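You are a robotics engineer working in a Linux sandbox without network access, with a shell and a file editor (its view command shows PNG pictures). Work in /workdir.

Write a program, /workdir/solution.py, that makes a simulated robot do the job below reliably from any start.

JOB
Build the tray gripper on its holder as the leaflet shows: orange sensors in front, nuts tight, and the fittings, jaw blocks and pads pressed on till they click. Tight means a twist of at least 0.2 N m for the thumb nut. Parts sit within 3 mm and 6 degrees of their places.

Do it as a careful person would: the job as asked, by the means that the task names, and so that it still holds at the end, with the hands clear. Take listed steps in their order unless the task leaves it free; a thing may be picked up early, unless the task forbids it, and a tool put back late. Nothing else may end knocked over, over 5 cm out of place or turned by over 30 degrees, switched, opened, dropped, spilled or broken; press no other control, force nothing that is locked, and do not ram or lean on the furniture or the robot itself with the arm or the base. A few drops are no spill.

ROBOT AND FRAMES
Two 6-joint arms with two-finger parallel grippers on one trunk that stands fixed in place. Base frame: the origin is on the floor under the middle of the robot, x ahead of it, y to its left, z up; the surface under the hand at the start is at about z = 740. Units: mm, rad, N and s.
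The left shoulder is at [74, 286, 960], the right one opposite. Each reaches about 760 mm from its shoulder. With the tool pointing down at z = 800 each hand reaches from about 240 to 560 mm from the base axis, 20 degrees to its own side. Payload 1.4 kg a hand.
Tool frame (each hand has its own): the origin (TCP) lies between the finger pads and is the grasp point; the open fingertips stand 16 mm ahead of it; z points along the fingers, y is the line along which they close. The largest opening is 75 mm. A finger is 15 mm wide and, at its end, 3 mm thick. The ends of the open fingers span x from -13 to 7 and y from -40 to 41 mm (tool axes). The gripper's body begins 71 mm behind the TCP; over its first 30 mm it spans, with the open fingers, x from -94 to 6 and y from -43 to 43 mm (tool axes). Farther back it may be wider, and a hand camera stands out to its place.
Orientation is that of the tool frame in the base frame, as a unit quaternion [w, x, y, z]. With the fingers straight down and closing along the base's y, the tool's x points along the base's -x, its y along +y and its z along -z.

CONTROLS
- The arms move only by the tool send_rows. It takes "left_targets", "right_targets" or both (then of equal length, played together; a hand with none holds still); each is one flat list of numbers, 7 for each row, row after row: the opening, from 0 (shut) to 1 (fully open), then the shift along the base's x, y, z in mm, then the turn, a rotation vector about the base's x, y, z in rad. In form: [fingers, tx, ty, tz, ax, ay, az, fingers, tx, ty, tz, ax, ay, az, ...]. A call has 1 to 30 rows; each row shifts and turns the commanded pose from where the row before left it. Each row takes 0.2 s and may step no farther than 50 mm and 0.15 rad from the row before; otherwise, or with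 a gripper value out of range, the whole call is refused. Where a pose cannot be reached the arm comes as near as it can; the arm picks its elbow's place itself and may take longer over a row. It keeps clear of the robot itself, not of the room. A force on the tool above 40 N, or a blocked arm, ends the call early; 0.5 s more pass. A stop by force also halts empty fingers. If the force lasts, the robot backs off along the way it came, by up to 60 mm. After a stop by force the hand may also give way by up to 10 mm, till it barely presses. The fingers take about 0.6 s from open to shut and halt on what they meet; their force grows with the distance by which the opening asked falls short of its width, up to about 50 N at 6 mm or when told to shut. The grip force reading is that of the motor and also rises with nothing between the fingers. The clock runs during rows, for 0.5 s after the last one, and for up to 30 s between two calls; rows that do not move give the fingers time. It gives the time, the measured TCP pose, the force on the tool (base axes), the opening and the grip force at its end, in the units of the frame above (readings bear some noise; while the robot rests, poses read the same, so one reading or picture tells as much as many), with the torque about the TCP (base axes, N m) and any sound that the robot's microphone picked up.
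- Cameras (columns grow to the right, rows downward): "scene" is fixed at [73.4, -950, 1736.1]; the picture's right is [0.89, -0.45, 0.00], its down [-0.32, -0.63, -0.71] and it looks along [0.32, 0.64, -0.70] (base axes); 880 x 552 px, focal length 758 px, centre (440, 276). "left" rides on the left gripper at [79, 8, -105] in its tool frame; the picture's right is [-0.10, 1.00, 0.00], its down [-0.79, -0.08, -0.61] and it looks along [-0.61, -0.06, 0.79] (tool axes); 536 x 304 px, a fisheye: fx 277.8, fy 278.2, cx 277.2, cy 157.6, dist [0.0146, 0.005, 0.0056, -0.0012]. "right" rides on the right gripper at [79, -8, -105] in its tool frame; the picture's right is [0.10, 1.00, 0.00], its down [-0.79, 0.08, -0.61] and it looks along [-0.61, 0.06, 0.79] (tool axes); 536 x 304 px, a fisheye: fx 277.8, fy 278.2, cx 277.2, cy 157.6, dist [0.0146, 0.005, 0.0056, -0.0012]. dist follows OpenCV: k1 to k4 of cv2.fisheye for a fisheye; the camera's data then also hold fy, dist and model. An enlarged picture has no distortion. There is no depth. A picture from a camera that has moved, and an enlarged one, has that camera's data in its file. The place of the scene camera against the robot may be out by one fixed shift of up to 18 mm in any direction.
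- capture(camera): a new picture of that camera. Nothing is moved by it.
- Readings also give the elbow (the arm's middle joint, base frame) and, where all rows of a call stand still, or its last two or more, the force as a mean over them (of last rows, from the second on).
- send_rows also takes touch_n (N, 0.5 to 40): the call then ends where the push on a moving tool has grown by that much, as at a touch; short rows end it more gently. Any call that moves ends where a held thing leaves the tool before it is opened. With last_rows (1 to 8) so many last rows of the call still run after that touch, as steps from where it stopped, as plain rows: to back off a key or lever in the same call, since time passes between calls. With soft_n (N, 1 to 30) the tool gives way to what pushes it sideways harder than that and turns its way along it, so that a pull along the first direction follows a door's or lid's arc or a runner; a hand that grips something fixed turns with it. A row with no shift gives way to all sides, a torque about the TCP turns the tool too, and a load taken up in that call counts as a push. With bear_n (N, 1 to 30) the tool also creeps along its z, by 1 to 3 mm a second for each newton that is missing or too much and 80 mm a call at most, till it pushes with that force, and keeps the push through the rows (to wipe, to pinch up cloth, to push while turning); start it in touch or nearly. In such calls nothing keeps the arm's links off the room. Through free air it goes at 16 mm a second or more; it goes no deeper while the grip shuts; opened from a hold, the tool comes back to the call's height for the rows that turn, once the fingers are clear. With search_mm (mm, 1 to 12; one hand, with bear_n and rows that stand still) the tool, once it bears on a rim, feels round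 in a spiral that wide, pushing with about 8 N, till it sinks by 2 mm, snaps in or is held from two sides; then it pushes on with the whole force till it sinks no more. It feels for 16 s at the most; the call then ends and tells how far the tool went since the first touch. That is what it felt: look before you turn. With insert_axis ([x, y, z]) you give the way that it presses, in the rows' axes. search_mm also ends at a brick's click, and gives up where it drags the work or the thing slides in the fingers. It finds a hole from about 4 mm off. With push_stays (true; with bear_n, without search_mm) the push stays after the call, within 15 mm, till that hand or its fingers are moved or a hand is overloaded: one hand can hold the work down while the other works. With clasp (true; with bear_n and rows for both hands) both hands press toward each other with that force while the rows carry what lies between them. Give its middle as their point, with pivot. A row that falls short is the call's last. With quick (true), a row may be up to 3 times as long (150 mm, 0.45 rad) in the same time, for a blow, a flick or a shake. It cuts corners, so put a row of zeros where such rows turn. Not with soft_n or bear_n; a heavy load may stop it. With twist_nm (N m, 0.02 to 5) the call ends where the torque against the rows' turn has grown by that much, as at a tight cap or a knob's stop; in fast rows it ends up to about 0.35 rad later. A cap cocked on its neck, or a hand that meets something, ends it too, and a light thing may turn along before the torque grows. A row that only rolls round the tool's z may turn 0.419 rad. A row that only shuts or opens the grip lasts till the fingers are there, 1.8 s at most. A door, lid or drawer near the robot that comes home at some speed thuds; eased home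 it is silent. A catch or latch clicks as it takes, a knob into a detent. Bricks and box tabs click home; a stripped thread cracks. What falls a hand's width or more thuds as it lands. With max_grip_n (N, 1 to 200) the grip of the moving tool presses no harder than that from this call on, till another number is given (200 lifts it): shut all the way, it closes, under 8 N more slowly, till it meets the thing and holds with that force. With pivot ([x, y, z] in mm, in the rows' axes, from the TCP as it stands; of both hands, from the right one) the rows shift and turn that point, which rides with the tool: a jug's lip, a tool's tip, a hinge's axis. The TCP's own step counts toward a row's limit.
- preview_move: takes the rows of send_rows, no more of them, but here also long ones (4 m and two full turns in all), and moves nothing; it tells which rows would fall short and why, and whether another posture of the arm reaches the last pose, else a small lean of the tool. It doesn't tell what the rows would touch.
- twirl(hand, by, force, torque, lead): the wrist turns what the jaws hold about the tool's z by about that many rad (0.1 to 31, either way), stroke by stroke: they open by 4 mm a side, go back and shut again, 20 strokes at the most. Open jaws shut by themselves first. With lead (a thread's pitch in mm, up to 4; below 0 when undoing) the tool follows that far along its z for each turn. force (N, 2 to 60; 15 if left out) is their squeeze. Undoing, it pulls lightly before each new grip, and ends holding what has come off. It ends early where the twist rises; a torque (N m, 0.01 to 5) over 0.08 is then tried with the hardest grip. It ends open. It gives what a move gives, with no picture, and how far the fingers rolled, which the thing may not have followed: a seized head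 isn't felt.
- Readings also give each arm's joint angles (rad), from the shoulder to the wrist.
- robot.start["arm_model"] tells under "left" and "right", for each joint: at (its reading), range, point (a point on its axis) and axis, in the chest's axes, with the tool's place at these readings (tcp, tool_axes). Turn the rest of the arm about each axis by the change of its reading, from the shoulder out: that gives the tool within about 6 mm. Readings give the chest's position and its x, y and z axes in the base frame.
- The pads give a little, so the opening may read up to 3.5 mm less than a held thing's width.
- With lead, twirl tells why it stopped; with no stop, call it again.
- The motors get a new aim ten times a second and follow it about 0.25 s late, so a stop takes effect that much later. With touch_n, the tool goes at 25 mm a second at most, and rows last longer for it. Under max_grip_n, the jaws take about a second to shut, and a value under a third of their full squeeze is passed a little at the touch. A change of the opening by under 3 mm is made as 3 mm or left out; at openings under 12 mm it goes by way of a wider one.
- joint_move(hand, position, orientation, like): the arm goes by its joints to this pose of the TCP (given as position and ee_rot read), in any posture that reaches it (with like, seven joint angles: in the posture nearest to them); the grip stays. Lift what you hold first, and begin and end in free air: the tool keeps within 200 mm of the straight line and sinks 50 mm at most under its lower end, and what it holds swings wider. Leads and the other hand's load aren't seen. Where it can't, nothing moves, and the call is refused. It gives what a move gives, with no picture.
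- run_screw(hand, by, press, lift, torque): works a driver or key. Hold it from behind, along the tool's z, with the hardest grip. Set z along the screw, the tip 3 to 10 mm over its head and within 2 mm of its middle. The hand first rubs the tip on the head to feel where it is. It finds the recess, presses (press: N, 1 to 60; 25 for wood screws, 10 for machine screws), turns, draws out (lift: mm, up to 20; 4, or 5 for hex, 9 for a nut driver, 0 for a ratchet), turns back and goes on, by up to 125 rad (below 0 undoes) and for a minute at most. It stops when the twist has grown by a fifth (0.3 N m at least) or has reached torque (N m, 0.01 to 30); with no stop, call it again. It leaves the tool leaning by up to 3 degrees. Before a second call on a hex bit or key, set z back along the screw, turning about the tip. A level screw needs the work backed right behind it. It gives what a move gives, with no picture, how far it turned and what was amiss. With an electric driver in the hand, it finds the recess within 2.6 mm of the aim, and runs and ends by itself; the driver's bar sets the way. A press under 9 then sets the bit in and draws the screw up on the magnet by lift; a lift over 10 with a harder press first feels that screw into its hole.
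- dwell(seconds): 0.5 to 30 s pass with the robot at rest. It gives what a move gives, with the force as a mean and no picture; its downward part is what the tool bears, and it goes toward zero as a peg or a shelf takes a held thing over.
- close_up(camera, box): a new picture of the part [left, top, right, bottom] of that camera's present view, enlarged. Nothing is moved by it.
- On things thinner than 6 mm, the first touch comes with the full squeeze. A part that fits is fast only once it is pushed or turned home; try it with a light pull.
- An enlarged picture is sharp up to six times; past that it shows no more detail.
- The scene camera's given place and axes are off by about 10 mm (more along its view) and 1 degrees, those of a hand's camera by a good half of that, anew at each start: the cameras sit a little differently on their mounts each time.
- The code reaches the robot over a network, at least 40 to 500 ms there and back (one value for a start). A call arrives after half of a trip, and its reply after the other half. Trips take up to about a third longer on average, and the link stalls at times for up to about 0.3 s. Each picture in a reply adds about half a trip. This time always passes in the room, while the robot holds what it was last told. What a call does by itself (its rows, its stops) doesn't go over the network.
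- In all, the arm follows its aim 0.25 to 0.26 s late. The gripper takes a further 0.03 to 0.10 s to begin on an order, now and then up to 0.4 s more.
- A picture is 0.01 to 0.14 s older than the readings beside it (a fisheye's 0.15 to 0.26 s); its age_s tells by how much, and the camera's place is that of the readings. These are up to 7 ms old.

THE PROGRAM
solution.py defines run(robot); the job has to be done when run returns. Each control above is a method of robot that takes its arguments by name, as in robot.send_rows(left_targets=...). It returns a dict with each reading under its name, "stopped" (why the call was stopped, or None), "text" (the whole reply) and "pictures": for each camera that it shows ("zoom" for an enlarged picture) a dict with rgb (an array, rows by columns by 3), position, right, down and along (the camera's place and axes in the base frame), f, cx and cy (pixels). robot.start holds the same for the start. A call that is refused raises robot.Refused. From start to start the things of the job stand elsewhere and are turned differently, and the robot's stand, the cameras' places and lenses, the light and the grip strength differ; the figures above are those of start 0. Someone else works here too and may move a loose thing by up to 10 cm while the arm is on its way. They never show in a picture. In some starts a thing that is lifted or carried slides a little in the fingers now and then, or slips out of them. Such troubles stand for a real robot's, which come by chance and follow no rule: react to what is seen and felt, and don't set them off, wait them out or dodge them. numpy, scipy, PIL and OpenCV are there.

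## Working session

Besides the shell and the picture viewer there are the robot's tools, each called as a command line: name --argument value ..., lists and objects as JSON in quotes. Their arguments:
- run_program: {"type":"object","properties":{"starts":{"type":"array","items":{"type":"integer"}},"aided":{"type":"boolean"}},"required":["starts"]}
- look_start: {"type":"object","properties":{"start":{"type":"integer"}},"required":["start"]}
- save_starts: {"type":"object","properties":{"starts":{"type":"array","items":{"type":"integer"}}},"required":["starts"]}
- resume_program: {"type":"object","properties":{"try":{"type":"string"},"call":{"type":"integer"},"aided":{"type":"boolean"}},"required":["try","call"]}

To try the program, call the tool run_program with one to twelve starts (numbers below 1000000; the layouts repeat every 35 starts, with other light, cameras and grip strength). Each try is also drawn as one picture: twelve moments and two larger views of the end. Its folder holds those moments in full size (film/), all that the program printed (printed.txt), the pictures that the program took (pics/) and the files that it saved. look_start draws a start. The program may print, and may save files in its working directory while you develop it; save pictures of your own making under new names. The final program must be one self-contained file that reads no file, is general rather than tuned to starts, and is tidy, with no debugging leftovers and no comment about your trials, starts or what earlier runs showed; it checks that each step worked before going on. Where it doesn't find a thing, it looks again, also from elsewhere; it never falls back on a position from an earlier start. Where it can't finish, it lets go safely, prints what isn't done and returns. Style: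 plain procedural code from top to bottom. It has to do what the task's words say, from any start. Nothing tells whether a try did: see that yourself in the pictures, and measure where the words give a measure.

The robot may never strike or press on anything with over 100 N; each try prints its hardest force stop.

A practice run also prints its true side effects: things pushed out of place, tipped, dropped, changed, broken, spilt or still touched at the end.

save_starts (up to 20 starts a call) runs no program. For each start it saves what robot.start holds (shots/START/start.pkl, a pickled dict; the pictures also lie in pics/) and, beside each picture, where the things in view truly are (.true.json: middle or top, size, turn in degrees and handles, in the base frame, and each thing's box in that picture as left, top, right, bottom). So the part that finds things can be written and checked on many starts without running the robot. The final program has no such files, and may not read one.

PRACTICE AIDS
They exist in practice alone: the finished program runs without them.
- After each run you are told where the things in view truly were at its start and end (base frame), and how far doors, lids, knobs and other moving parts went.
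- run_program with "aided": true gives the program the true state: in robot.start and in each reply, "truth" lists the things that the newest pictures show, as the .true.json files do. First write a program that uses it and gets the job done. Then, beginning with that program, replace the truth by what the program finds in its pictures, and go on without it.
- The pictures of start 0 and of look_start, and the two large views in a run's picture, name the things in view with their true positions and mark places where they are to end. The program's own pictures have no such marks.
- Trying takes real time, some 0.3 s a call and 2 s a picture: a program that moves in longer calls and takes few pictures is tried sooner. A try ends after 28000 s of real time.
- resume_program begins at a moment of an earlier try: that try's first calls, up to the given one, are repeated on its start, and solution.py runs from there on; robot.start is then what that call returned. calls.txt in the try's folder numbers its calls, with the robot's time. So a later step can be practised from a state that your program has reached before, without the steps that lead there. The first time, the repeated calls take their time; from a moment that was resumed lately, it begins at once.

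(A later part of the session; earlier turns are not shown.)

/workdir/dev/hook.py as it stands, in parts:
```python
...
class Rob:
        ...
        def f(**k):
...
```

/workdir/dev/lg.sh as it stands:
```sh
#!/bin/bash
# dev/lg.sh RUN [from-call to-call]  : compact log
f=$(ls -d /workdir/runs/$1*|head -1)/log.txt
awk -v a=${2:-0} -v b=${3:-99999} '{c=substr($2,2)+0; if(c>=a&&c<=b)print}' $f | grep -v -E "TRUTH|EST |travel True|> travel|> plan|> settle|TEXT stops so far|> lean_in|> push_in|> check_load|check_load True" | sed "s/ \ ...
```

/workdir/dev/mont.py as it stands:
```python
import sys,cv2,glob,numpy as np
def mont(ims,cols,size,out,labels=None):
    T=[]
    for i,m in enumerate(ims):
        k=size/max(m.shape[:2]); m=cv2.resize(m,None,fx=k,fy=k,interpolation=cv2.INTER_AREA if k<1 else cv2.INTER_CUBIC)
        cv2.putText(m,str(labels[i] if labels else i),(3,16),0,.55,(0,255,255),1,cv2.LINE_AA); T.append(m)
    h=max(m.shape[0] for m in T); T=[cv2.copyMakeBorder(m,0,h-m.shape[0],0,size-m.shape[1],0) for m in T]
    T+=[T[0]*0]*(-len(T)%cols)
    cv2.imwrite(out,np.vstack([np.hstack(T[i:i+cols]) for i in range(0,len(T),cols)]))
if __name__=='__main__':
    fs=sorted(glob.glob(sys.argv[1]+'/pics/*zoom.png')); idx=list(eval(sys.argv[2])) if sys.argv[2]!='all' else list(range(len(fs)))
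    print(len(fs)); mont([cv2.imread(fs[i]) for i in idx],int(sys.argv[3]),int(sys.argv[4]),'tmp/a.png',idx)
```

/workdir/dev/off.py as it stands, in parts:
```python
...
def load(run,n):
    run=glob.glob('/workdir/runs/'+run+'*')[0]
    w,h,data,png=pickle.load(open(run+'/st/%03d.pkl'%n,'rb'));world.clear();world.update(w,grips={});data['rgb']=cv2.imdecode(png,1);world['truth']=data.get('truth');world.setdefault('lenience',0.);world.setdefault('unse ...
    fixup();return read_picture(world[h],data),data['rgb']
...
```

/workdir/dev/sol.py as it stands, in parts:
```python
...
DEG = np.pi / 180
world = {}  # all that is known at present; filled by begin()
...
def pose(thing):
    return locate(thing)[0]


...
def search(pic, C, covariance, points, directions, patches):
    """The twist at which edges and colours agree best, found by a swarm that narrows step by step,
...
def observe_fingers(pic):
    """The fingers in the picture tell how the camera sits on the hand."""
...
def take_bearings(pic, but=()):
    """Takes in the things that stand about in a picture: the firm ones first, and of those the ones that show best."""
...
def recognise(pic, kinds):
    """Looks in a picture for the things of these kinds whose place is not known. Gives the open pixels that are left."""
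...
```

```bash
cd /workdir/dev; cat > t12.py <<'E'
from off import *
import re
for run in sys.argv[1:]:
    o=[]
    for l in open(f'/workdir/runs/{run}/log.txt'):
        if '< survey' in l: break
        m=re.search(r'PIC (\d+) . fish',l)
        if not m: continue
        pic,rgb=load(run+'/../'+run,int(m[1])) if 0 else load(run,int(m[1]))
        t=next(t for t in world['things'] if t['kind']=='leaflet');t['known']=False
        observe_fingers(pic);take_bearings(pic)
        keep={}
        f0=sol.settle
        def st(p,t,f): keep['f']=f;f0(p,t,f)
        sol.settle=st;recognise(pic,['leaflet']);sol.settle=f0
        if keep: f=keep['f'];T=pose(t);o.append(f"{m[1]}:n{f['count']} e{f['edges']:.2f} {T[0,3]:.0f},{T[1,3]:.0f},{np.arctan2(T[1,0],T[0,0])/DEG:.0f}")
    print(run,' | '.join(o),flush=True)
E
sed -i "s#run=glob.glob('/workdir/runs/'+run+'\*')\[0\]#run='/workdir/runs/'+run if os.path.isdir('/workdir/runs/'+run) else glob.glob('/workdir/runs/'+run+'*')[0]#" off.py
export OMP_NUM_THREADS=1; (python3 t12.py 026_start8 026_start10 026_start12 026_start13 026_start15 026_start17 024_start0 024_start4 > /tmp/a.txt 2>&1 & python3 t12.py 025_start1 025_start2 025_start6 025_start7 025_start14 025_start19 024_start5 024_start16 023_start11 > /tmp/b.txt 2>&1; wait); cat /tmp/a.txt /tmp/b.txt | cut -c1-300
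```

```text
026_start8 12:n77 e1.00 643,-94,-17 | 16:n88 e1.00 642,-95,-17 | 18:n92 e1.00 643,-94,-17 | 32:n81 e1.00 643,-96,-18 | 34:n67 e1.00 642,-94,-18
026_start10 12:n83 e1.00 655,69,5 | 13:n92 e0.98 656,70,5 | 21:n59 e1.00 657,71,4
026_start12 14:n83 e1.00 662,-13,7 | 20:n92 e1.00 663,-14,7 | 22:n58 e1.00 663,-14,8
026_start13 11:n83 e1.00 657,111,1 | 14:n92 e1.00 658,113,1 | 23:n50 e0.98 655,117,1
026_start15 1:n44 e1.00 623,-71,0 | 12:n57 e1.00 652,-71,4 | 14:n90 e1.00 653,-71,4 | 15:n59 e1.00 653,-71,4 | 24:n84 e0.98 651,-68,4 | 27:n92 e1.00 652,-68,4 | 28:n60 e1.00 652,-69,4
026_start17 15:n92 e1.00 742,98,-6
024_start0 16:n92 e1.00 685,-134,3
024_start4 12:n85 e1.00 639,-4,-4 | 16:n92 e1.00 640,-4,-4
025_start1 9:n78 e1.00 683,19,3 | 12:n89 e1.00 684,19,4 | 14:n50 e1.00 683,18,3 | 28:n75 e1.00 683,20,3 | 30:n92 e1.00 685,20,3 | 32:n92 e1.00 684,21,3
025_start2 2:n46 e1.00 707,-120,6 | 12:n92 e1.00 706,-128,5 | 14:n90 e1.00 706,-128,5
025_start6 11:n67 e1.00 675,229,-5 | 21:n79 e1.00 675,229,-5
025_start7 3:n46 e1.00 649,-38,-5 | 11:n80 e1.00 652,-36,-5 | 14:n89 e1.00 652,-36,-5 | 15:n65 e1.00 652,-36,-5
025_start14 13:n86 e1.00 744,-89,-15 | 16:n75 e0.99 745,-91,-15
025_start19 11:n87 e1.00 768,19,-2 | 27:n54 e1.00 768,21,-2 | 28:n88 e1.00 768,22,-2 | 31:n83 e0.99 768,22,-2 | 36:n43 e0.98 771,21,-2
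024_start5 11:n79 e0.94 743,175,9 | 20:n68 e0.97 745,177,8 | 24:n46 e1.00 746,177,8 | 25:n84 e1.00 745,177,8
024_start16 3:n43 e0.86 671,10,-11 | 12:n77 e0.97 675,12,-10 | 13:n85 e0.99 676,11,-10 | 15:n39 e1.00 675,10,-10 | 24:n82 e1.00 674,13,-10
023_start11 15:n92 e0.99 748,-21,3 | 17:n92 e0.98 747,-23,3 | 28:n57 e1.00 751,-22,3 | 29:n92 e1.00 752,-23,3
```

```bash
cd /workdir; cat src/80_work.py
```

```text
# ---------------------------------------------------------------------------------- taking and leaving parts

def still_there(pic, thing):
    """Takes in a close look at a part that is about to be gripped; looks for it anew if it is in view and not as thought."""
    doubts = [play(thing, (4, 4, 1), 4) if thing["on"] is None else play(thing, 1, 1.5)]
    doubts += [play(thing, 3, 10)] * (thing["last"] is not None)
    if observe(pic, thing, doubts, pic["arm"], .5 if thing["on"] else max(.6 - 2 * world["lenience"], .5)):
        return True
    if len(in_view(pic, SHAPES[thing["kind"]], relation(thing, pic["arm"]["camera"])[0], bodies(but=[thing]))[0]) < 20:
        return True
    thing["misses"] += 1
    if thing["on"] is None or thing["misses"] > 2:
        before = pose(thing)
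        forget(thing)
        recognise(pic, [thing["kind"]])
        if not thing["known"]:
            find_fallen(pic, thing, [before])
    return False


def hold(arm, thing, leg):
    """Takes in that the fingers have shut on a part, which centres it and squares it to their faces."""
    attach(thing, arm, leg["spin"])
    A = adjoint(leg["grip"])
    loosen(thing, A @ spread(np.zeros(3), (.25, 2, .25), (2.5, .6, 2.5)) @ A.T)
    B = adjoint(inverse(leg["grip"]))
    correct_relation(thing, arm, inverse(leg["grip"]), B.T @ np.diag([0, .15 ** -2, 0, (.3 * DEG) ** -2, 0, (.3 * DEG) ** -2]) @ B)
    arm.update(holds=thing, width=leg["width"])
    loosen(thing, play(thing, 8 * length(leg["skew"]), length(leg["skew"]) / 2 / DEG))


def back_off(arm):
    glide(arm, pose(arm) @ shift(-BACK_OFF * Z), rest=2)


def take(thing, leg):
    """Grips a part as planned and lifts it free. Tells whether the hand holds it."""
    arm, opening = leg["arm"], opening_for(leg["width"], leg["skew"])
    planned = pose(thing) @ leg["spin"] @ leg["grip"]
    if not travel(arm, planned @ shift(-BACK_OFF * Z), opening):
        return False
    pic = look_at(arm, np.vstack([corners_of(thing), pose(arm)[:3, 3]]), [thing])
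    if not still_there(pic, thing) or thing["on"] is None and turn_over(pic, thing):
        return False
    tool = pose(thing) @ leg["spin"] @ leg["grip"]
    if length(tool[:3, 3] - planned[:3, 3]) > 2.5:
        if not np.isfinite(tool_costs(arm["name"], tool[None], opening, way_out_of(thing), bodies(but=[thing]), leg["slack"] + .5)[0]):
            return False
        glide(arm, tool @ shift(-.8 * BACK_OFF * Z))
    if (glide(arm, tool @ shift(-2 * Z), 10)["stopped"]
            or not still_there(look_at(arm, np.vstack([corners_of(thing), pose(arm)[:3, 3]]), [thing]), thing)):
        back_off(arm)
        return False
    creep(arm, pose(thing) @ leg["spin"] @ leg["grip"], .8)
    if corners_of(thing)[:, 2].max() < TABLE + 9:
        push(arm, -5 * Z, 3, 1.5)
    way_out = way_out_of(thing)
    set_jaws(arm, 0)
    if not -4.5 < arm["gap"] - leg["width"] < 1.5 + 25 * length(leg["skew"]):
        set_jaws(arm, opening)
        back_off(arm)
        return False
    hold(arm, thing, leg)
    glide(arm, shift(way_out) @ pose(arm), 10, rest=0)
    check_load(arm, pose(arm)[:3, 3], arm)
    return arm["holds"] is thing


def let_go(arm, on=None):
    """Opens the fingers, and backs off the part that they held."""
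    thing, arm["holds"] = arm["holds"], None
    attach(thing, on)
    set_jaws(arm, opening_for(arm["width"]))
    back_off(arm)


def nudge(thing):
    """Pushes a part that cannot be gripped to a better place, where it then has to be found. Tells whether there is a way to try."""
    choice, before = plan_nudge(thing, 1) or plan_nudge(thing, 2), middle(thing)
    if choice is None:
        return False
    arm, tool, way, place = choice
    if travel(arm, shift(15 * Z) @ tool, 0) and still_there(look_at(arm, np.vstack([corners_of(thing), pose(arm)[:3, 3]]), [thing]), thing):
        tool = shift(middle(thing) - before) @ tool
        creep(arm, shift(4 * Z) @ tool, 1.)
        if corners_of(thing)[:, 2].max() < TABLE + 15 and push(arm, -14 * Z, 3, 2):
            send(arm, [shift(3 * Z) @ arm["read"]])
        else:
            creep(arm, tool, 1.)
        push(arm, way, 14, 5)
        glide(arm, shift(15 * Z - 4 * unit(way)) @ pose(arm))
        forget(thing)
        thing["last"] = place
    return True


def tool_for(arm, T):
    """The tool frames that bring the held part to T."""
    return T @ inverse(relation(arm["holds"], arm)[0])


def leaving_costs(arm, places, way_out):
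    """What it costs to leave the held part, as it now sits in the fingers, at these frames."""
    return tool_costs(arm["name"], tool_for(arm, places), opening_for(arm["width"]), way_out, bodies(but=[arm["holds"]]), 1.7)


def slips(arm):
    """The covariances of a short slide of the held part between the fingers, and of a long one downward."""
    A, down = adjoint(inverse(relation(arm["holds"], arm)[0])), np.r_[pose(arm)[2, :3] * [1, 0, 1], 0, 0, 0]
    short = spread(np.zeros(3), (2.5, .1, 2.5), (.3, 6, .3))
    return [A @ covariance @ A.T for covariance in (short, 2 * short + 100 * np.outer(down, down))]


def check_load(arm, points, viewer, trusted=False):
    """Lets an arm's camera look at the held part and at these points near it. Tells whether the part showed."""
    thing, eye = arm["holds"], pose(viewer["camera"])[:3, 3]
    if thing is None or viewer is not arm and hidden(eye, corners_of(thing), bodies([thing]) + [(hand_shape(arm["gap"]), pose(arm))]).mean() > .8:
        return False
    pic = look_at(viewer, np.vstack([corners_of(thing), corners_of(thing) - 10 * Z, points]), least=70 if viewer is arm else 45)
    loosen(thing, slips(arm)[0] / 150)
    return observe(pic, thing, [] if trusted else slips(arm), None if viewer is arm else arm)


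def set_down(arm, target):
    """Sets the held part down on the table at that frame. Tells whether it did."""
    thing = arm["holds"]
    if not (travel(arm, tool_for(arm, shift(30 * Z) @ target)) or arm["holds"] and travel(arm, tool_for(arm, shift(20 * Z) @ target))):
        return False
    check_load(arm, target[:3, 3], arm)
    if arm["holds"] is None or not np.isfinite(leaving_costs(arm, target[None], 20 * Z)[0]):
        return False
    glide(arm, tool_for(arm, shift(4 * Z) @ target), 10, rest=0)
    if arm["holds"]:
        push(arm, -9 * Z, 4, 2.5)
    if arm["holds"] is None:
        return False
    let_go(arm)
    put(thing, None, resting(thing["kind"], target, *middle(thing)[:2]), np.eye(6))
    put(thing, None, pose(thing), play(thing, (2, 2, .3), (.3, .3, 2)))
    return True


def put_away(arm):
    """Sets the held part down wherever it can; if need be in any attitude, and from a little above. A plate goes back
    into its stand if it can. Tells whether the hand is empty."""
    thing = arm["holds"]
    for _, slot in KIT["stand"] if thing["kind"] == "plate" else ():
        step = {"kind": "plate", "under": "stand", "on": things("stand")[0], "seat": slot}
        if arm["holds"] and all(t is thing or length((pose(t) - seat_of(step))[:3, 3]) > 20 for t in things("plate")):
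            install(arm, step)
    if arm["holds"] is None:
        return True
    kind, spots = thing["kind"], free_spots(thing)
    ways = LAYOVERS[kind] + [(rest, 12) for rest in KINDS[kind]["rests"]]
    ways += [(about(Y, tilt * DEG) @ relation(thing, arm)[0], 20) for tilt in (175, 155)]
    places = np.array([resting(kind, about(Z, yaw * DEG) @ rest, *spot) for rest, _ in ways for spot in spots for yaw in range(0, 360, 30)])
    spins = spins_of(kind)[::2 if KINDS[kind]["sides"] > 2 else 1]
    prices = np.repeat([price for _, price in ways], len(places) // len(ways) * len(spins)) + 0.
    places = (places[:, None] @ spins).reshape(-1, 4, 4)
    for height in (0, 0, 0, 6, 6, 14):
        costs = leaving_costs(arm, shift(height * Z) @ places, 30 * Z) + prices
        best = costs.argmin()
        if np.isfinite(costs[best]) and set_down(arm, shift(height * Z) @ places[best]) or arm["holds"] is None:
            break
        prices += 4 * (length(places[:, :2, 3] - places[best, :2, 3]) < 60)
    return arm["holds"] is None


# ---------------------------------------------------------------------------------- putting parts in

def mouth_of(step):
    """Points round the place at which a part enters its seat."""
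    return apply(seat_of(step), np.array([[-12, -12, 0], [12, 12, 0]]) + KINDS[step["kind"]]["travel"] * Z)


def allow_for_lean(step):
    """A plate is loose in its slot, so it may have tilted since it was last seen."""
    if step["under"] == "plate":
        loosen(step["on"], spread(np.zeros(3), 0, (1.2, 0, 0)))


def look_at_mouth(arm, step):
    """Lets both cameras look at the part that an arm holds and at its seat. Tells whether the part showed."""
    points = mouth_of(step)
    if step["under"] == "plate":
        points = np.vstack([points, apply(seat_of(step), [[-32, 0, -35], [32, 0, -35]])])
    allow_for_lean(step)
    seen = check_load(arm, points, arm)
    return check_load(arm, points, other_arm(arm), seen and SHAPES[step["kind"]]["radius"] < 35) or seen


def height_over(step, thing):
    """How far a part still has to go into its seat."""
    return (inverse(seat_of(step)) @ pose(thing))[2, 3]


def in_line(step, thing, within=5.):
    """Whether a part is on its seat's axis, to within so many mm and degrees."""
    T = inverse(seat_of(step)) @ pose(thing)
    return length(T[:2, 3]) < within and T[2, 2] > np.cos(1.3 * within * DEG)


def clicked(step):
    return step["kind"] in CLICKING and world["clicks"] > step["clicks"]


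def can_leave(arm, step, spin, beyond=12.):
    """Whether the hand has room to put the part in as it now holds it, from that far before the seat."""
    return arm["holds"] is not None and np.isfinite(leaving_costs(arm, (seat_of(step) @ spin)[None], way_to(step, beyond))[0])


def bring(arm, step):
    """Takes the held part before its seat and looks at both. Gives the spin that it is to go in with, or None."""
    spins = spins_of(step["kind"], True)
    for _ in range(2):
        if arm["holds"] is None:
            return None
        turned = angle_between(pose(arm["holds"]), seat_of(step) @ spins)
        costs = leaving_costs(arm, seat_of(step) @ spins, way_to(step)) + .3 * turned
        if not np.isfinite(costs.min()):
            return None
        spin = spins[costs.argmin()]
        heights = (44, 37, 26, 19)[2 * (step["kind"] != "plate"):]
        beyond = next((b for b in heights if can_leave(arm, step, spin, b)), 12)
        if not travel(arm, tool_for(arm, shift(way_to(step, beyond)) @ seat_of(step) @ spin)):
            return None
        if look_at_mouth(arm, step) and can_leave(arm, step, spin):
            return spin
    return None


def aim(arm, step, spin):
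    """Sets the held part close before the mouth of its seat, and takes its bearings there. Tells whether it got there."""
    thing, depth = arm["holds"], KINDS[step["kind"]]["travel"]
    for _ in range(3):
        height = height_over(step, thing)
        if height < depth + 1.5:
            glide(arm, shift(way_to(step, 3.5 - height)) @ pose(arm))
        else:
            if not in_line(step, thing, 2.5):
                glide(arm, tool_for(arm, seat_of(step) @ shift(max(height + 2, depth + 6) * Z) @ spin))
            if arm["holds"]:
                glide(arm, tool_for(arm, shift(way_to(step, 3.5)) @ seat_of(step) @ spin), touch_n=8)
        look_at_mouth(arm, step)
        if not can_leave(arm, step, spin):
            return False
        if height_over(step, thing) < depth + 8 and in_line(step, thing):
            return True
    return False


def push_in(arm, step, force):
    """Pushes the held part along its seat's axis. Gives how far it still has to go."""
    thing = arm["holds"]
    if thing is None:
        return np.inf
    push(arm, -seat_of(step)[:3, 2] * (height_over(step, thing) + 4 + 1.2 * force), force, 3 if force < 10 else 4.5)
    shake(arm, 0, force / 20)
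    return height_over(step, thing)


def lean_in(arm, step, force, ahead=0., wiggle=0.):
    """Presses the held part along its seat's axis. Gives how far it still has to go."""
    if arm["holds"]:
        lean(arm, -force * seat_of(step)[:3, 2], pose(arm["holds"])[:3, 3], ahead, wiggle)
    return height_over(step, arm["holds"]) if arm["holds"] else np.inf


def find_mouth(arm, step, spin):
    """Tries the held part at the mouth of its seat and then round it, with a new look each time, till it goes in.
    Tells whether it is in the mouth or on its rim."""
    depth, around = KINDS[step["kind"]]["travel"], about(Z, (np.arange(3) + world["random"].random()) * 2 * np.pi / 3)[:, :3, 0]
    for aside in [0 * X, 0 * X, *(around * ((2.4, 1.2, 0) if step["kind"] == "pad" else 1.7))]:
        if arm["holds"] is None or not aim(arm, step, spin):
            return False
        creep(arm, tool_for(arm, seat_of(step) @ shift(aside + (depth + 2) * Z) @ spin), .6, relation(arm["holds"], arm)[0][:3, 3])
        sunk = depth - lean_in(arm, step, 6, 4, 4)
        if sunk > 3.2 or sunk > 1.2 and depth - lean_in(arm, step, 6, 2, 3) > 3.8:
            break
    return arm["holds"] is not None


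def slide_in(arm, step):
    """Slides the held part into its seat as far as it goes lightly, and eases it where it sticks; not by feeling round
    inside a jaw, which would lever that off. Tells whether it got there, or near enough to be pressed home."""
    thing, depth, stalls = arm["holds"], KINDS[step["kind"]]["travel"], 0
    height, deep_enough = push_in(arm, step, 6), KINDS[step["kind"]].get("resists", 0) + 1.8
    while arm["holds"] and height > deep_enough and stalls < 3 and in_line(step, thing, 7) and not clicked(step):
        if stalls == 1 and (step["under"] != "jaw" or height > depth - 4):
            send(arm, rest=2, bear_n=9, search_mm=8, insert_axis=(-seat_of(step)[:3, 2]).tolist())
        else:
            lean_in(arm, step, 10 + 2 * stalls, wiggle=3)
        before, height = height, push_in(arm, step, 6)
        if height > max(before - 2, deep_enough):
            look_at_mouth(arm, step)
            height, stalls = height_over(step, thing), stalls + 1
    near_enough = max(deep_enough, min(depth / 2.5, 10))
    return arm["holds"] is not None and (height <= near_enough and in_line(step, thing, 7) or clicked(step))


def look_at_seat(arm, thing, step, views=0, edges=.5):
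    """Looks at a part that is on its seat. With views, it uses both cameras, and if need be so many more places.
    Tells whether the part showed."""
    doubts = [spread(np.zeros(3), (.35, .35, high), 3) for high in (4, KINDS[step["kind"]]["travel"] / 2)]
    doubts, been, seen = [without_spin(step["kind"], doubt) for doubt in doubts], [pose(arm["camera"])[:3, 3]], False
    allow_for_lean(step)
    for i in range(2 + views):
        if viewer := (arm, other_arm(arm))[i] if i < 2 else go_and_see(corners_of(thing), been, [thing]):
            pic = look_at(viewer, corners_of(thing), [thing], 45 if viewer["parked"] or i else 70)
            seen |= observe(pic, thing, doubts[:1 + (i > 1)], viewer, edges)
        if seen and (i or not views):
            break
    return seen and height_over(step, thing) > -3


def find_on_seat(arm, thing, step, spin=np.eye(4), edges=.5):
    """Looks how a part that was let go sits on its seat, and forgets its place if it is not there. Tells whether it is."""
    depth = np.clip(height_over(step, thing), 0, KINDS[step["kind"]].get("thread", 0))
    sigma = spread(np.zeros(3), (.25, .25, .5), KINDS[step["kind"]].get("play", (1, 1, .6)))
    put(thing, step["on"], step["seat"] @ shift(depth * Z) @ spin, without_spin(step["kind"], sigma))
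    if not (look_at_seat(arm, thing, step, 3, edges) or clicked(step)):
        forget(thing)
    elif step["kind"] != "nut":
        attach(thing, step["on"], inverse(spin))
    return thing["known"]


def nut_strokes(thing, step):
    """The best arm to turn a nut with, and the tool's frames in the seat's from the start to the end of a stroke."""
    grips, costs = grips_of("nut"), station_costs(thing, seat_of(step), 8 * Z, True)
    totals = np.cumsum([np.roll(costs, k, axis=-1) for k in range(14)], axis=0)
    counts = np.arange(14)[:, None, None, None]
    costs = totals / (counts + 1) + grips["costs"][:, None] + 35 / (counts + 1e-3)
    count, hand, grip, first = np.unravel_index(costs[2:].argmin(), costs[2:].shape)
    if not np.isfinite(costs[2:].min()):
        return None, None
    angles = (first - np.linspace(0, count + 2, 2 * count + 5)) * 15 * DEG
    return world[HANDS[hand]], about(Z, angles) @ grips["frames"][grip]


def nut_readings(arm, step, tools, height):
    return [reading_for(arm, seat_of(step) @ shift(height * Z) @ T) for T in tools]


def run_down(arm, step, tools, height, press):
    """Turns a nut down by quick strokes, by up to two turns and not all the way."""
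    gain = (len(tools) - 1) * 7.5 / 360 * PITCH
    tools = tools[np.linspace(0, len(tools) - 1, (len(tools) + 1) // 3 + 1).round().astype(int)]
    for _ in range(int(np.clip(height - .4, gain, 2.2 * PITCH) / gain + 1e-6)):
        turning = [arm["read"]] + nut_readings(arm, step, tools[1:], height - press)
        height -= gain
        back = nut_readings(arm, step, tools[-2::-1], height)
        if send(arm, turning + turning[-1:] * 2 + back, shut=range(len(turning) + 1), quick=True)["stopped"]:
            set_jaws(arm, 75 * arm["opening"])
            break


def twist_home(arm, step, tools, height):
    """Turns a nut on by slow strokes. Tells whether it resisted twice in a row."""
    opening, stops = arm["opening"] * 75, 0
    for _ in range(int(100 / len(tools)) + 2):
        set_jaws(arm, 0)
        stopped = send(arm, nut_readings(arm, step, tools[1::1], height), twist_nm=.3 + .1 * (stops > 0))["stopped"]
        stops = stops + 1 if stopped and "torque" in stopped else 0
        set_jaws(arm, opening)
        here = np.argmin([miss(arm, seat_of(step) @ T)[1] for T in tools])
        height = max(height - here * 7.5 / 360 * PITCH, 0)
        send(arm, nut_readings(arm, step, [*tools[here:0:-2], tools[0]], height), quick=True)
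        if stops == 2:
            return True
    return False


def tighten(thing, step):
    """Screws down a nut that is on its stud. Tells whether it is tight."""
    arm, tools = nut_strokes(thing, step)
    if arm is None or not travel(arm, seat_of(step) @ shift(height_over(step, thing) * Z) @ tools[0] @ shift(-BACK_OFF * Z), 39):
        return False
    before, tight = np.inf, False
    for _ in range(10):
        loosen(thing, spread(np.zeros(3), (.1, .1, 1), (.2, .2, 15)))
        if not look_at_seat(arm, thing, step):
            break
        height = height_over(step, thing)
        if tight and height < .7:
            back_off(arm)
            return True
        creep(arm, seat_of(step) @ shift(height * Z) @ tools[0], 1.5)
        if miss(arm, seat_of(step) @ shift(height * Z) @ tools[0])[0] > 4:
            break
        if height > 1:
            run_down(arm, step, tools, height, 2 * (height > 4 and not .3 < before - height < 4))
        tight, before = height <= 1 and twist_home(arm, step, tools, height), height
    back_off(arm)
    return False


def press_on_top(thing, step, forces):
    """Presses on a part that is on its seat with the shut fingertips, ever harder till it clicks."""
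    axis, top = seat_of(step)[:3, 2], SHAPES[step["kind"]]["high"][2]
    tools = fingertip_frames((top + 4) * Z)
    costs = np.array([tool_costs(hand, pose(thing) @ tools, 0., 12 * axis, bodies(but=[thing]), 1) + 6 * (1 + tools[:, 2, 2]) for hand in HANDS])
    hand, best = np.unravel_index(costs.argmin(), costs.shape)
    arm = world[HANDS[hand]]
    if not np.isfinite(costs.min()) or not travel(arm, shift(12 * axis) @ pose(thing) @ tools[best], 0):
        return
    observe(look_at(arm, corners_of(thing), [thing]), thing)
    creep(arm, pose(thing) @ tools[best], 1.)
    push(arm, -(height_over(step, thing) + 12) * axis, 5)
    for force in forces:
        if not clicked(step):
            lean(arm, -force * axis, apply(pose(thing), top * Z))
    glide(arm, shift(25 * axis) @ pose(thing) @ tools[best], rest=2)
    find_on_seat(arm, thing, step)


def straighten(pad, step):
    """Pinches a pad that is on its plate, where it should be, till the plate stands upright in its slot."""
    arm, grip = step["grip"]
    for _ in range(3 if pad["known"] else 0):
        upright, opening = pose(things("holder")[0]) @ step["place"], opening_for(arm["width"]) + 6
        if abs((inverse(upright) @ pose(pad))[1, 3]) < 1.4 or not travel(arm, upright @ grip @ shift(-BACK_OFF * Z), opening):
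            return
        if not glide(arm, upright @ grip @ shift(-2 * Z), touch_n=8)["stopped"]:
            observe(look_at(arm, corners_of(pad), [pad]), pad)
            look_at(other_arm(arm), np.vstack([corners_of(pad), corners_of(step["on"])]))
            aside = (inverse(pose(things("holder")[0]) @ step["place"]) @ pose(pad))[1, 3]
            creep(arm, shift(-aside * upright[:3, 1]) @ pose(pad) @ grip, .4)
            set_jaws(arm, 0)
            set_jaws(arm, opening)
        back_off(arm)
        look_at_seat(arm, pad, step, 1)


def install(arm, step):
    """Puts the held part into its seat and lets go. Tells whether it is there."""
    thing, grip = arm["holds"], inverse(relation(arm["holds"], arm)[0])
    tip = inverse(grip)[:3, 3]
    step.update(clicks=world["clicks"], grip=(arm, grip))
    for _ in range(3):
        spin = bring(arm, step)
        if spin is None:
            break
        step["grip"] = arm, spin @ inverse(relation(thing, arm)[0])
        if find_mouth(arm, step, spin) and slide_in(arm, step):
            for force in PRESSES if step["kind"] in CLICKING else ():
                if not clicked(step):
                    lean_in(arm, step, force)
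            if arm["holds"]:
                let_go(arm, step["on"])
                return find_on_seat(arm, thing, step, spin)
        if arm["holds"]:
            glide(arm, shift(way_to(step, max(14 - height_over(step, thing), 5 - KINDS[step["kind"]]["travel"]))) @ pose(arm), 8)
    if arm["holds"] or length(apply(pose(arm), tip) - mouth_of(step).mean(0)) > 20 + KINDS[step["kind"]]["travel"]:
        return False
    set_jaws(arm, opening_for(arm["width"]))
    back_off(arm)
    put(thing, step["on"], step["seat"] @ shift(KINDS[step["kind"]].get("thread", 0) * Z), np.eye(6))
    return find_on_seat(arm, thing, step, edges=.65)


def make_fast(thing, step):
    """Tightens a nut, or presses on a part that is not yet home. Tells whether all is well with the part."""
    if step["kind"] == "nut":
        return tighten(thing, step) or thing["known"] and tighten(thing, step)
    for tries in range(3):
        if clicked(step) if step["kind"] in CLICKING else thing["known"] and height_over(step, thing) < 2.1:
            return True
        if tries < 2 and thing["known"] and height_over(step, thing) < KINDS[step["kind"]]["travel"] - 2:
            press_on_top(thing, step, PRESSES[1:] if step["kind"] in CLICKING else PRESSES[:1])
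    return False
```

```bash
cd /workdir; for s in 12 13 15 17; do python3 dev/sm.py 026_start$s/ | sed 's/ sk0,0//g; s/GO_AND_SEE/G/g' | cut -c1-260 | grep -E "==|!|FORGET|STOP|PRESS|NUDGE|FEEL|FALLEN|pop|STRAI|survey"; done
```

```text
== 026_start12
survey 123.3 p 30 
dowel c40 p30: [r t9s0>t9s0] FORGET(dowel c44) - !take(c44) G FOUND [r t27s0>t27s0] L4.78 p0.11 @[0.1 -0.1 0.5] y0.0 t0.6  118s
dowel c71 p42: [r t27s0>t27s0] !check_load(c83) !check_load(c86) L3.71 p1.22 @[0.1 0.1 0.3] y-0.0 t0.8  59s
pin c610 p209: [r t-17s15>t-9s0] !check_load(c621) !check_load(c623) L17.3 p-0.5 G @[-0.1 -0.1 0.2] y-0.0 t1.3  79s
pin c634 p217: [r t0s0>t45s45] !check_load(c647) !check_load(c649) L12.9 p0.95 @[0.1 0.1 0.2] y-0.0 t1.2  93s
pad c687 p233: [r t36s0>t36s1] L6.98 L1.17 p1.18 L-0.7 L-1.0 L-1.6 L-4.9 @[0.1 0. -1.1] y-1.2 t0.4 PRESS_ON_TOP <snap> @[0.2 -0.1 -0.5] y0.9 t0.4  237s
 !review(c747) missing [] 2806.8s
== 026_start13
survey 98.8 p 24 
dowel c34 p24: [l t9s0>t9s0] !check_load(c47) !check_load(c50) L4.65 p0.72 @[0. 0. 0.4] y-0.0 t0.3  75s
dowel c58 p33: [r t9s0>t9s0] !check_load(c71) L7.15 p1.76 @[0.1 0. 0.2] y0.0 t0.6  94s
fitting c311 p105: [r t9s0>t9s0] !check_load(c325) L6.61 p1.6 L0.62 L0.11 <snap> L-2.0 @[0. 0. 0.] y0.0 t0.1  107s
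pin c588 p196: [r t-9s0>t-17s15] !check_load(c599) !check_load(c602) L16.3 p0.64 @[0. -0. 0.2] y0.0 t0.3  74s
pin c611 p203: [r t-1s0>t45s45] !check_load(c623) !check_load(c626) L11.6 p2.39 L0.15 p0.09 @[0.1 0. 0.4] y-0.0 t1.2  113s
 !review(c737) missing [] 2592.7s
== 026_start15
survey 112.0 p 31  G
fitting c310 p108: [r t9s0>t9s0] L11.0 !check_load(c332) L3.97 p1.17 L0.34 L0.09 <snap> L-1.9 @[-0. 0. 0.1] y0.0 t0.1  118s
pin c587 p199: [r t-9s0>t-18s15] !check_load(c598) !check_load(c601) L19.9 p15.0 L10.4 p10.9 L10.9 p11.3 !check_load(c613) !check_load(c613) L10.4 p10.9 !check_load(c617) !check_load(c617) L9.46 p10.4 !check_load(c621) !check_load(c621) @[0. -0. 7.7] y0.0 t4.0
pin c646 p215: [r t-1s0>t45s45] !check_load(c659) !check_load(c661) L10.5 p0.31 @[0. -0. 0.6] y0.0 t1.6  77s
 !review(c780) missing [] 2479.7s
== 026_start17
survey 97.8 p 24 
dowel c33 p24: [l t18s0>t18s0] !check_load(c46) !check_load(c50) L2.4 p0.6 @[-0. -0. 0.5] y0.0 t0.0  97s
fitting c297 p97: [r t27s0>t27s0] !check_load(c313) L3.73 p4.39 L3.14 L1.81 L0.46 <snap> L-4.5 STOP(c327 row 1: the force on the tool passed its limit at 40 N (the r) @[0. 0. -0.] y0.0 t0.3  136s
jaw c359 p115: [l t18s0>t18s0] STOP(c367 row 3: the held thing left the tool [reset] {'stops so far':) FORGET(jaw c367) !check_load(c367) !take(c367) G FOUND [l t18s0>t18s0] STOP(c381 row 6: the held thing left the tool [reset] {'stops so far':) FORGET(jaw c38
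sensor c506 p165: [r t36s0>t36s0] !check_load(c518) L8.36 p-0.7 @[-0. 0. 0.4] y0.0 t1.5  82s
pin c580 p192: [r t-40s30>t-40s30] !check_load(c595) L18.7 p14.9 L11.5 p11.7 L8.63 p9.16 L8.57 p9.42 !check_load(c610) L8.58 p9.01 !check_load(c614) L7.52 p7.82 !check_load(c618) @[0. -0. 5.5] y-0.0 t2.7 PRESS_ON_TOP @[-0.1 -0.1 0.4] y-0.0 t1.3  228s
pin c633 p206: [l t61s45>t60s45] !check_load(c650) L18.1 p11.0 L6.96 p1.75 @[0. 0.1 0.1] y-0.0 t1.3  125s
 !review(c759) missing [] 2803.2s
```

```bash
cd /workdir; python3 dev/sm.py 026_start17/ | sed 's/ sk0,0//g; s/GO_AND_SEE/G/g' | grep -E "^jaw" | fold -w 220;python3 dev/sm.py 026_start15/ | sed 's/ sk0,0//g; s/GO_AND_SEE/G/g' | grep -E "^pin c587" | fold -w 220; W=190 dev/lg.sh 026_start17 359 383 | grep -v " fit " | head -60
```

```text
jaw c330 p106: [l t27s0>t27s0] L5.49 p0.9 L0.52 <snap> L-1.7 @[0. 0.2 0.1] y0.0 t0.0  115s
jaw c359 p115: [l t18s0>t18s0] STOP(c367 row 3: the held thing left the tool [reset] {'stops so far':) FORGET(jaw c367) !check_load(c367) !take(c367) G FOUND [l t18s0>t18s0] STOP(c381 row 6: the held thing left the tool 
[reset] {'stops so far':) FORGET(jaw c381) !travel(c381) !bring(c381) !install(c381) G FALLEN [l t19s0>t18s0 LAY] [l t18s0>t90s90] L2.56 p1.83 L1.36 L0.26 <snap> L-1.3 @[-0.2 -0. 0.1] y1.1 t0.2  280s
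pin c587 p199: [r t-9s0>t-18s15] !check_load(c598) !check_load(c601) L19.9 p15.0 L10.4 p10.9 L10.9 p11.3 !check_load(c613) !check_load(c613) L10.4 p10.9 !check_load(c617) !check_load(c617) L9.46 p10.4 !check_load(c621) !
check_load(c621) @[0. -0. 7.7] y0.0 t4.0 PRESS_ON_TOP @[-0. 0. 3.] y-0.0 t2.4 PRESS_ON_TOP @[-0.1 -0.1 0.4] y-0.0 t1.3  201s
c359 PIC 115 r zoom f1300
c359 < look_at_seat True [0. 0.2 0.1] yaw-180.0 tilt0.0
c359 < find_on_seat True [0. 0.2 0.1] yaw0.0 tilt0.0
c359 < install True 
c359 > make_fast jaw jaw
c359 < make_fast True 
c359 < fit_part True 
c359 SNAP call 357
c359 > fit_part jaw
c359 > next_leg jaw arr
c359 < next_leg tuple [586. 262. 756.] cost2.5 left w24 sl0 sk0,0 t18s0>t18s0 final
c359 > take jaw leg
c360 l n13 o34 [106.3 276.7 -69. ] -> t706.9 [564.6, 266.0, 814.2] F [-1.0, 0.2, -0.2] gap 33.9 0.0 
c361 PIC 116 l zoom f738
c362 l n6 o34 [14.2 -1.8 -40.4] -> t709.7 [578.2, 262.2, 772.6] F [-2.4, 0.2, -0.1] gap 33.9 0.0 
c363 PIC 117 l zoom f634
c364 l n2 o34 [1.2 1.5 -1. ] -> t711.7 [578.9, 263.2, 770.5] F [-1.0, 0.4, -0.2] gap 33.9 0.0 
c365 l n2 o34 [1.2 1. 1.4] -> t713.0 [582.2, 263.4, 774.6] F [-1.2, 0.0, -0.4] gap 33.9 0.1 
c366 l n1 o0 [0. 0. 0.] -> t714.3 [582.5, 263.9, 774.5] F [-1.8, 0.4, 0.4] gap 23.8 60.4 
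c367 l n3 o0 [0.2 -0.1 29.9] -> t716.1 [580.3, 264.0, 803.2] F [1.2, -0.9, -0.4] gap 0.0 45.6 row 3: the held thing left the tool [reset] 
c367 > forget jaw
c367 < forget None 
c367 < check_load False 
c367 < take False 
c367 > go_and_see arr list
c368 l n6 o75 [-55.8 37.2 65.7] -> t718.5 [523.6, 299.4, 868.9] F [1.3, 0.8, 0.8] gap 74.9 0.1 
c368 < go_and_see left 
c369 PIC 118 l fish
c370 PIC 119 l zoom f912
c370 < settle None [578.6 271.4 740. ] yaw177.2 tilt0.1 mid [578.6 271.4 756. ] n136 e0.97 c1.00 sc0.25
c370 > next_leg jaw arr
c370 < next_leg tuple [579. 271. 756.] cost2.4 left w24 sl0 sk0,0 t18s0>t18s0 final
c370 > take jaw leg
c371 l n1 o34 [0. 0. 0.] -> t721.7 [522.3, 299.7, 869.2] F [0.6, -0.2, 0.6] gap 34.3 0.1 
c372 l n6 o34 [36.7 -26. -57.3] -> t723.8 [561.4, 275.0, 813.4] F [-2.2, 1.0, 0.5] gap 34.3 0.1 
c373 PIC 120 l zoom f720
c374 l n6 o34 [10.3 -3.9 -40. ] -> t726.7 [571.4, 270.9, 772.7] F [0.4, 0.8, -0.2] gap 34.3 0.1 
c375 PIC 121 l zoom f632
c376 l n2 o34 [0.8 0. -0.8] -> t728.8 [573.2, 270.9, 771.2] F [-1.2, 0.8, 0.1] gap 34.3 0.0 
c377 l n2 o34 [-0.6 0.3 0.3] -> t730.2 [572.2, 271.4, 770.6] F [1.5, -0.1, -0.9] gap 34.3 0.1 
c378 l n1 o0 [0. 0. 0.] -> t731.5 [572.2, 271.8, 770.6] F [0.1, 0.3, 0.7] gap 23.8 60.1 
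c379 l n3 o0 [0.2 -0.1 29.9] -> t733.0 [569.4, 271.8, 798.3] F [-0.9, -0.3, -2.9] gap 23.8 59.5 
c380 PIC 122 l zoom f592
c380 < take True 
c380 > install left jaw
c380 > bring left jaw
c381 l n12 o0 [-91.8 -141. 89.3] -> t735.8 [528.5, 181.6, 853.8] F [1.9, -0.4, -0.4] gap 0.0 42.1 row 6: the held thing left the tool [reset] 
c381 > forget jaw
c381 < forget None 
c381 < travel False 
c381 < bring None 
c381 < install False 
c381 > go_and_see arr list
c382 l n14 o75 [-3.1 -4.4 79.2] -> t739.9 [525.4, 177.5, 930.8] F [-1.1, 1.0, 0.5] gap 74.9 0.1 
c382 < go_and_see left 
c383 PIC 123 l fish
```

```bash
cd /workdir; W=190 dev/lg.sh 026_start12 692 735 | grep -v -E " fit (jaw|block|holder|head|sensor|nut|buffer|fitting|rack|stand|pin)" | head -110
```

```text
c692 r n2 o26 [-2.9 -0.1 -1.1] -> t1321.2 [607.2, -262.5, 758.3] F [-0.8, -0.5, 0.9] gap 26.0 0.1 
c693 r n2 o26 [-0.6 -0.5 2.2] -> t1322.5 [606.3, -263.4, 759.1] F [1.2, 0.3, -0.6] gap 26.0 0.0 
c694 r n1 o0 [0. 0. 0.] -> t1323.8 [606.0, -262.9, 759.6] F [0.6, -0.2, -0.5] gap 15.1 55.7 
c695 r n3 o0 [-0. -0. 29.9] -> t1325.3 [604.9, -263.5, 788.6] F [0.0, 0.8, -1.3] gap 15.1 55.8 
c696 PIC 236 r zoom f990
c696 fit pad n57 e0.79 c0.96 s3.2 r6 [0.3 0.2 0.6] 0.3deg
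c696 fit pad wide n57 e0.75 c0.96 s0.2 r31 [0.4 0.1 0.6] 0.3deg
c696 fit pad wide n57 e0.75 c0.96 s0.1 r89 [0.3 0.1 0.6] 0.3deg
c696 < take True 
c696 > install right pad
c696 > bring right pad
c697 r n28 o0 [-182. 342.6 203.5] -> t1332.7 [423.7, 81.9, 992.6] F [1.1, 1.4, 0.6] gap 15.1 55.8 
c698 PIC 237 r zoom f673
c698 fit plate n51 e0.47 c1.00 s1.9 r12 [-0.4 -2. -0.2] 1.0deg
c698 fit pad n56 e0.64 c0.67 s5.1 r2 [-0.2 0. -0.4] 0.6deg
c698 fit pad wide n56 e0.82 c0.67 s3.3 r21 [2.1 0.3 -1.1] 1.0deg
c698 fit pad wide n67 e0.52 c1.00 s10.5 r60 [2.3 0. -27.2] 9.7deg
c699 PIC 238 l zoom f1298
c699 fit pad n81 e0.89 c1.00 s7.9 r4 [-2.2 -0.7 0.3] 0.9deg
c699 < bring [0. 0. 0.] yaw0.0 tilt0.0 
c699 > find_mouth right pad [0. 0. 0.] yaw0.0 tilt0.0
c699 > aim right pad [0. 0. 0.] yaw0.0 tilt0.0
c700 r n2 o0 [0.1 -3.2 2. ] -> t1335.9 [424.2, 79.7, 995.7] F [-0.9, -1.1, -1.0] gap 15.1 56.4 
c701 r n3 o0 [0.4 -2.1 -25.1] {'touch_n': 8} -> t1338.0 [424.9, 76.0, 968.7] F [0.9, 2.0, 1.0] gap 15.1 56.1 
c702 PIC 239 r zoom f760
c702 fit plate n86 e0.76 c1.00 s5.2 r14 [0.1 -2.3 -0.1] 0.4deg
c702 fit pad n57 e0.65 c0.73 s0.3 r3 [0. 0.1 0.2] 0.1deg
c702 fit pad wide n57 e0.77 c0.75 s0.7 r23 [-0.1 -0.1 1.5] 2.5deg
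c702 fit pad wide n40 e0.57 c1.00 s5.7 r67 [-5.5 -0.1 -6.6] 17.1deg
c703 PIC 240 l zoom f1284
c703 fit pad n81 e0.81 c1.00 s16.8 r3 [-0.9 -0.5 -1.4] 2.7deg
c703 fit pad wide n81 e0.91 c1.00 s0.5 r20 [-0.4 -1.2 -1.5] 2.8deg
c703 < aim True 
c704 r n2 o0 [0.2 0. -0.2] -> t1341.5 [425.4, 75.8, 968.2] F [0.7, 1.6, 0.0] gap 15.1 55.6 
c705 r n2 o0 [-0.2 0.1 0.3] -> t1342.8 [425.1, 76.1, 968.3] F [0.9, 1.4, 0.3] gap 15.1 56.1 
c706 r n15 o0 [-4.5 -2.3 -10.4] -> t1346.7 [421.9, 73.5, 961.0] F [-0.1, -0.7, -0.9] gap 15.1 56.4 
c707 r n3 o0 [1.3 -0.3 3.1] -> t1348.2 [421.9, 73.7, 963.7] F [-0.2, -0.8, -0.4] gap 15.1 56.0 
c707 < lean_in 6.98 [-2.6 -3.1 7. ] yaw-0.3 tilt0.6
c708 r n15 o0 [-4.4 -2.2 -8.2] -> t1352.2 [420.7, 72.7, 957.9] F [1.2, 1.5, 2.5] gap 15.1 55.8 
c709 r n3 o0 [3.2 1.2 2.4] -> t1353.7 [422.3, 73.4, 957.7] F [2.2, 1.9, 1.7] gap 15.1 55.5 
c709 < lean_in 1.17 [-2. -3.2 1.2] yaw0.1 tilt0.2
c709 < find_mouth True 
c709 > slide_in right pad
c710 r n5 o0 [0. -0.1 -12.4] {'touch_n': 6} -> t1355.5 [425.8, 75.6, 957.5] F [-1.0, -1.3, -0.1] gap 15.1 55.9 row 4: TOUCH 
c710 < push_in 1.18 [1.8 -0.7 1.2] yaw-0.0 tilt1.6
c710 < slide_in True 
c711 r n5 o0 [-11.9 -6.7 -16.4] -> t1357.4 [424.7, 75.6, 953.8] F [0.2, -0.2, 11.8] gap 15.1 56.0 
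c712 r n4 o0 [10.8 6.7 12.7] -> t1359.1 [426.5, 74.9, 955.6] F [-1.7, -3.0, 1.6] gap 15.1 56.4 
c712 < lean_in -0.71 [2.5 -1.4 -0.7] yaw0.1 tilt1.7
c713 r n6 o0 [-17. -9.5 -22.7] -> t1361.2 [424.4, 75.3, 951.8] F [-2.0, -0.1, 19.6] gap 15.1 55.8 
c714 r n5 o0 [14.9 9.9 18.9] -> t1363.4 [426.1, 75.9, 955.2] F [-1.5, -2.3, 4.8] gap 15.1 55.7 
c714 < lean_in -1.03 [2.7 -0.7 -1. ] yaw0.2 tilt2.1
c715 r n7 o0 [-22.3 -12.8 -29. ] -> t1365.7 [422.4, 75.2, 947.9] F [-2.3, -0.3, 23.7] gap 15.1 56.5 
c716 r n6 o0 [18.6 12.1 21.7] -> t1367.8 [425.7, 77.7, 954.1] F [-2.0, -2.2, 7.1] gap 15.1 56.1 
c716 < lean_in -1.68 [2.5 0.7 -1.7] yaw0.1 tilt1.9
c717 r n8 o0 [-27.1 -15.2 -34.6] -> t1370.4 [421.8, 75.5, 941.7] F [-2.0, -1.4, 27.5] gap 15.1 56.0 
c718 r n7 o0 [23.2 13. 22.2] -> t1372.8 [425.6, 77.7, 951.2] F [-4.7, -3.1, 19.7] gap 15.1 55.9 
c718 < lean_in -4.91 [2.7 0.7 -4.9] yaw0.2 tilt2.7
c719 r n1 o26 [0. 0. 0.] -> t1374.2 [416.1, 74.7, 933.6] F [-0.6, -1.3, -0.7] gap 26.0 0.1 
c720 r n5 o26 [-23.8 -0.2 34.5] -> t1376.1 [390.3, 74.6, 961.7] F [0.3, -0.3, -0.9] gap 26.0 0.0 
c720 > find_on_seat right pad pad [0. 0. 0.] yaw0.0 tilt0.0
c720 > look_at_seat right pad pad 3 0.5
c721 PIC 241 r zoom f1013
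c721 fit plate n62 e0.79 c1.00 s0.5 r14 [0.4 -1.2 0.3] 0.2deg
c721 fit pad n71 e0.61 c0.93 s3.5 r10 [1.8 0. 1. ] 0.9deg
c721 fit pad wide n70 e0.74 c0.93 s2.9 r40 [2.4 1.2 -1.6] 4.3deg
c722 PIC 242 l zoom f1298
c722 fit pad n61 e0.33 c0.97 s8.1 r7 [0.1 -0.5 4.4] 1.5deg
c722 fit pad wide n65 e0.75 c1.00 s2.9 r26 [0.9 -1.1 2.5] 5.1deg
c722 < look_at_seat True [0.1 0. -1.1] yaw-1.2 tilt0.4
c722 < find_on_seat True [0.1 0. -1.1] yaw-1.2 tilt0.4
c722 < install True 
c722 > make_fast pad pad
c722 > press_on_top pad pad tuple
c723 r n18 o26 [-100.9 -470.7 50.5] -> t1382.9 [289.7, -397.4, 1012.9] F [0.3, -0.6, 0.3] gap 26.0 0.1 
c724 l n1 o0 [0. 0. 0.] -> t1384.2 [294.6, 398.3, 1015.7] F [-0.5, -0.1, 0.1] gap 0.0 42.9 
c725 l n12 o0 [136.3 -328.5 -29.9] -> t1387.5 [430.7, 71.0, 986.3] F [-1.3, 0.3, -0.6] gap 0.0 42.9 
c726 PIC 243 l zoom f956
c726 fit plate n86 e0.91 c1.00 s15.0 r3 [0.7 0.3 0.4] 0.4deg
c726 fit pad n90 e0.79 c1.00 s7.7 r16 [0.9 -0.3 0.1] 2.0deg
c727 l n2 o0 [0.6 2.3 -12.1] -> t1390.0 [430.2, 74.1, 972.7] F [0.8, -1.0, 2.1] gap 0.0 43.3 
c728 l n2 o0 [2.1 0.1 2.1] -> t1391.4 [432.7, 73.0, 975.2] F [-1.4, 1.5, -0.7] gap 0.0 42.9 
c729 l n5 o0 [0. -0. -12.2] {'touch_n': 5} -> t1393.2 [432.2, 72.9, 972.8] F [-0.8, 1.0, -0.5] gap 0.0 43.0 row 4: TOUCH 
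c730 l n6 o0 [-9.5 5. -13.2] -> t1395.3 [431.1, 73.1, 968.7] F [-1.4, 0.9, 12.5] gap 0.0 43.3 {'heard': 'snap'}
c730 TEXT heard: snap
c731 l n5 o0 [8.4 -4.8 9.1] -> t1397.2 [432.0, 72.8, 970.7] F [-0.1, -0.1, 4.5] gap 0.0 43.4 
c732 l n5 o0 [0.3 1.7 28.2] -> t1399.1 [432.9, 74.1, 997.4] F [-1.1, 1.7, -0.7] gap 0.0 42.8 
c732 > find_on_seat left pad pad
c732 > look_at_seat left pad pad 3 0.5
c733 PIC 244 l zoom f930
c733 fit plate n80 e0.85 c1.00 s2.5 r8 [0.3 -0.4 -0. ] 0.4deg
c733 fit pad n90 e0.82 c1.00 s7.4 r6 [0.8 -0.8 -1.1] 0.9deg
c733 fit pad wide n90 e0.83 c1.00 s0.4 r38 [1. -0.9 -1.4] 1.1deg
c734 PIC 245 r zoom f1133
c734 fit pad n90 e0.68 c1.00 s1.9 r1 [0.2 0.1 0.1] 0.6deg
c734 fit pad wide n90 e0.78 c1.00 s0.3 r21 [0.4 1.1 0. ] 1.4deg
c734 < look_at_seat True [0.2 -0.1 -0.5] yaw0.9 tilt0.4
c734 < find_on_seat True [0.2 -0.1 -0.5] yaw0.9 tilt0.4
c734 < press_on_top None 
c734 < make_fast True 
c734 > straighten pad pad
c734 < straighten None 
c734 < fit_part True 
c734 > review
c734 > look_at_seat right buffer buffer 3
c735 PIC 246 r zoom f1328
c735 fit plate n122 e0.83 c1.00 s5.2 r1 [0.4 0.3 -0.8] 0.4deg
```

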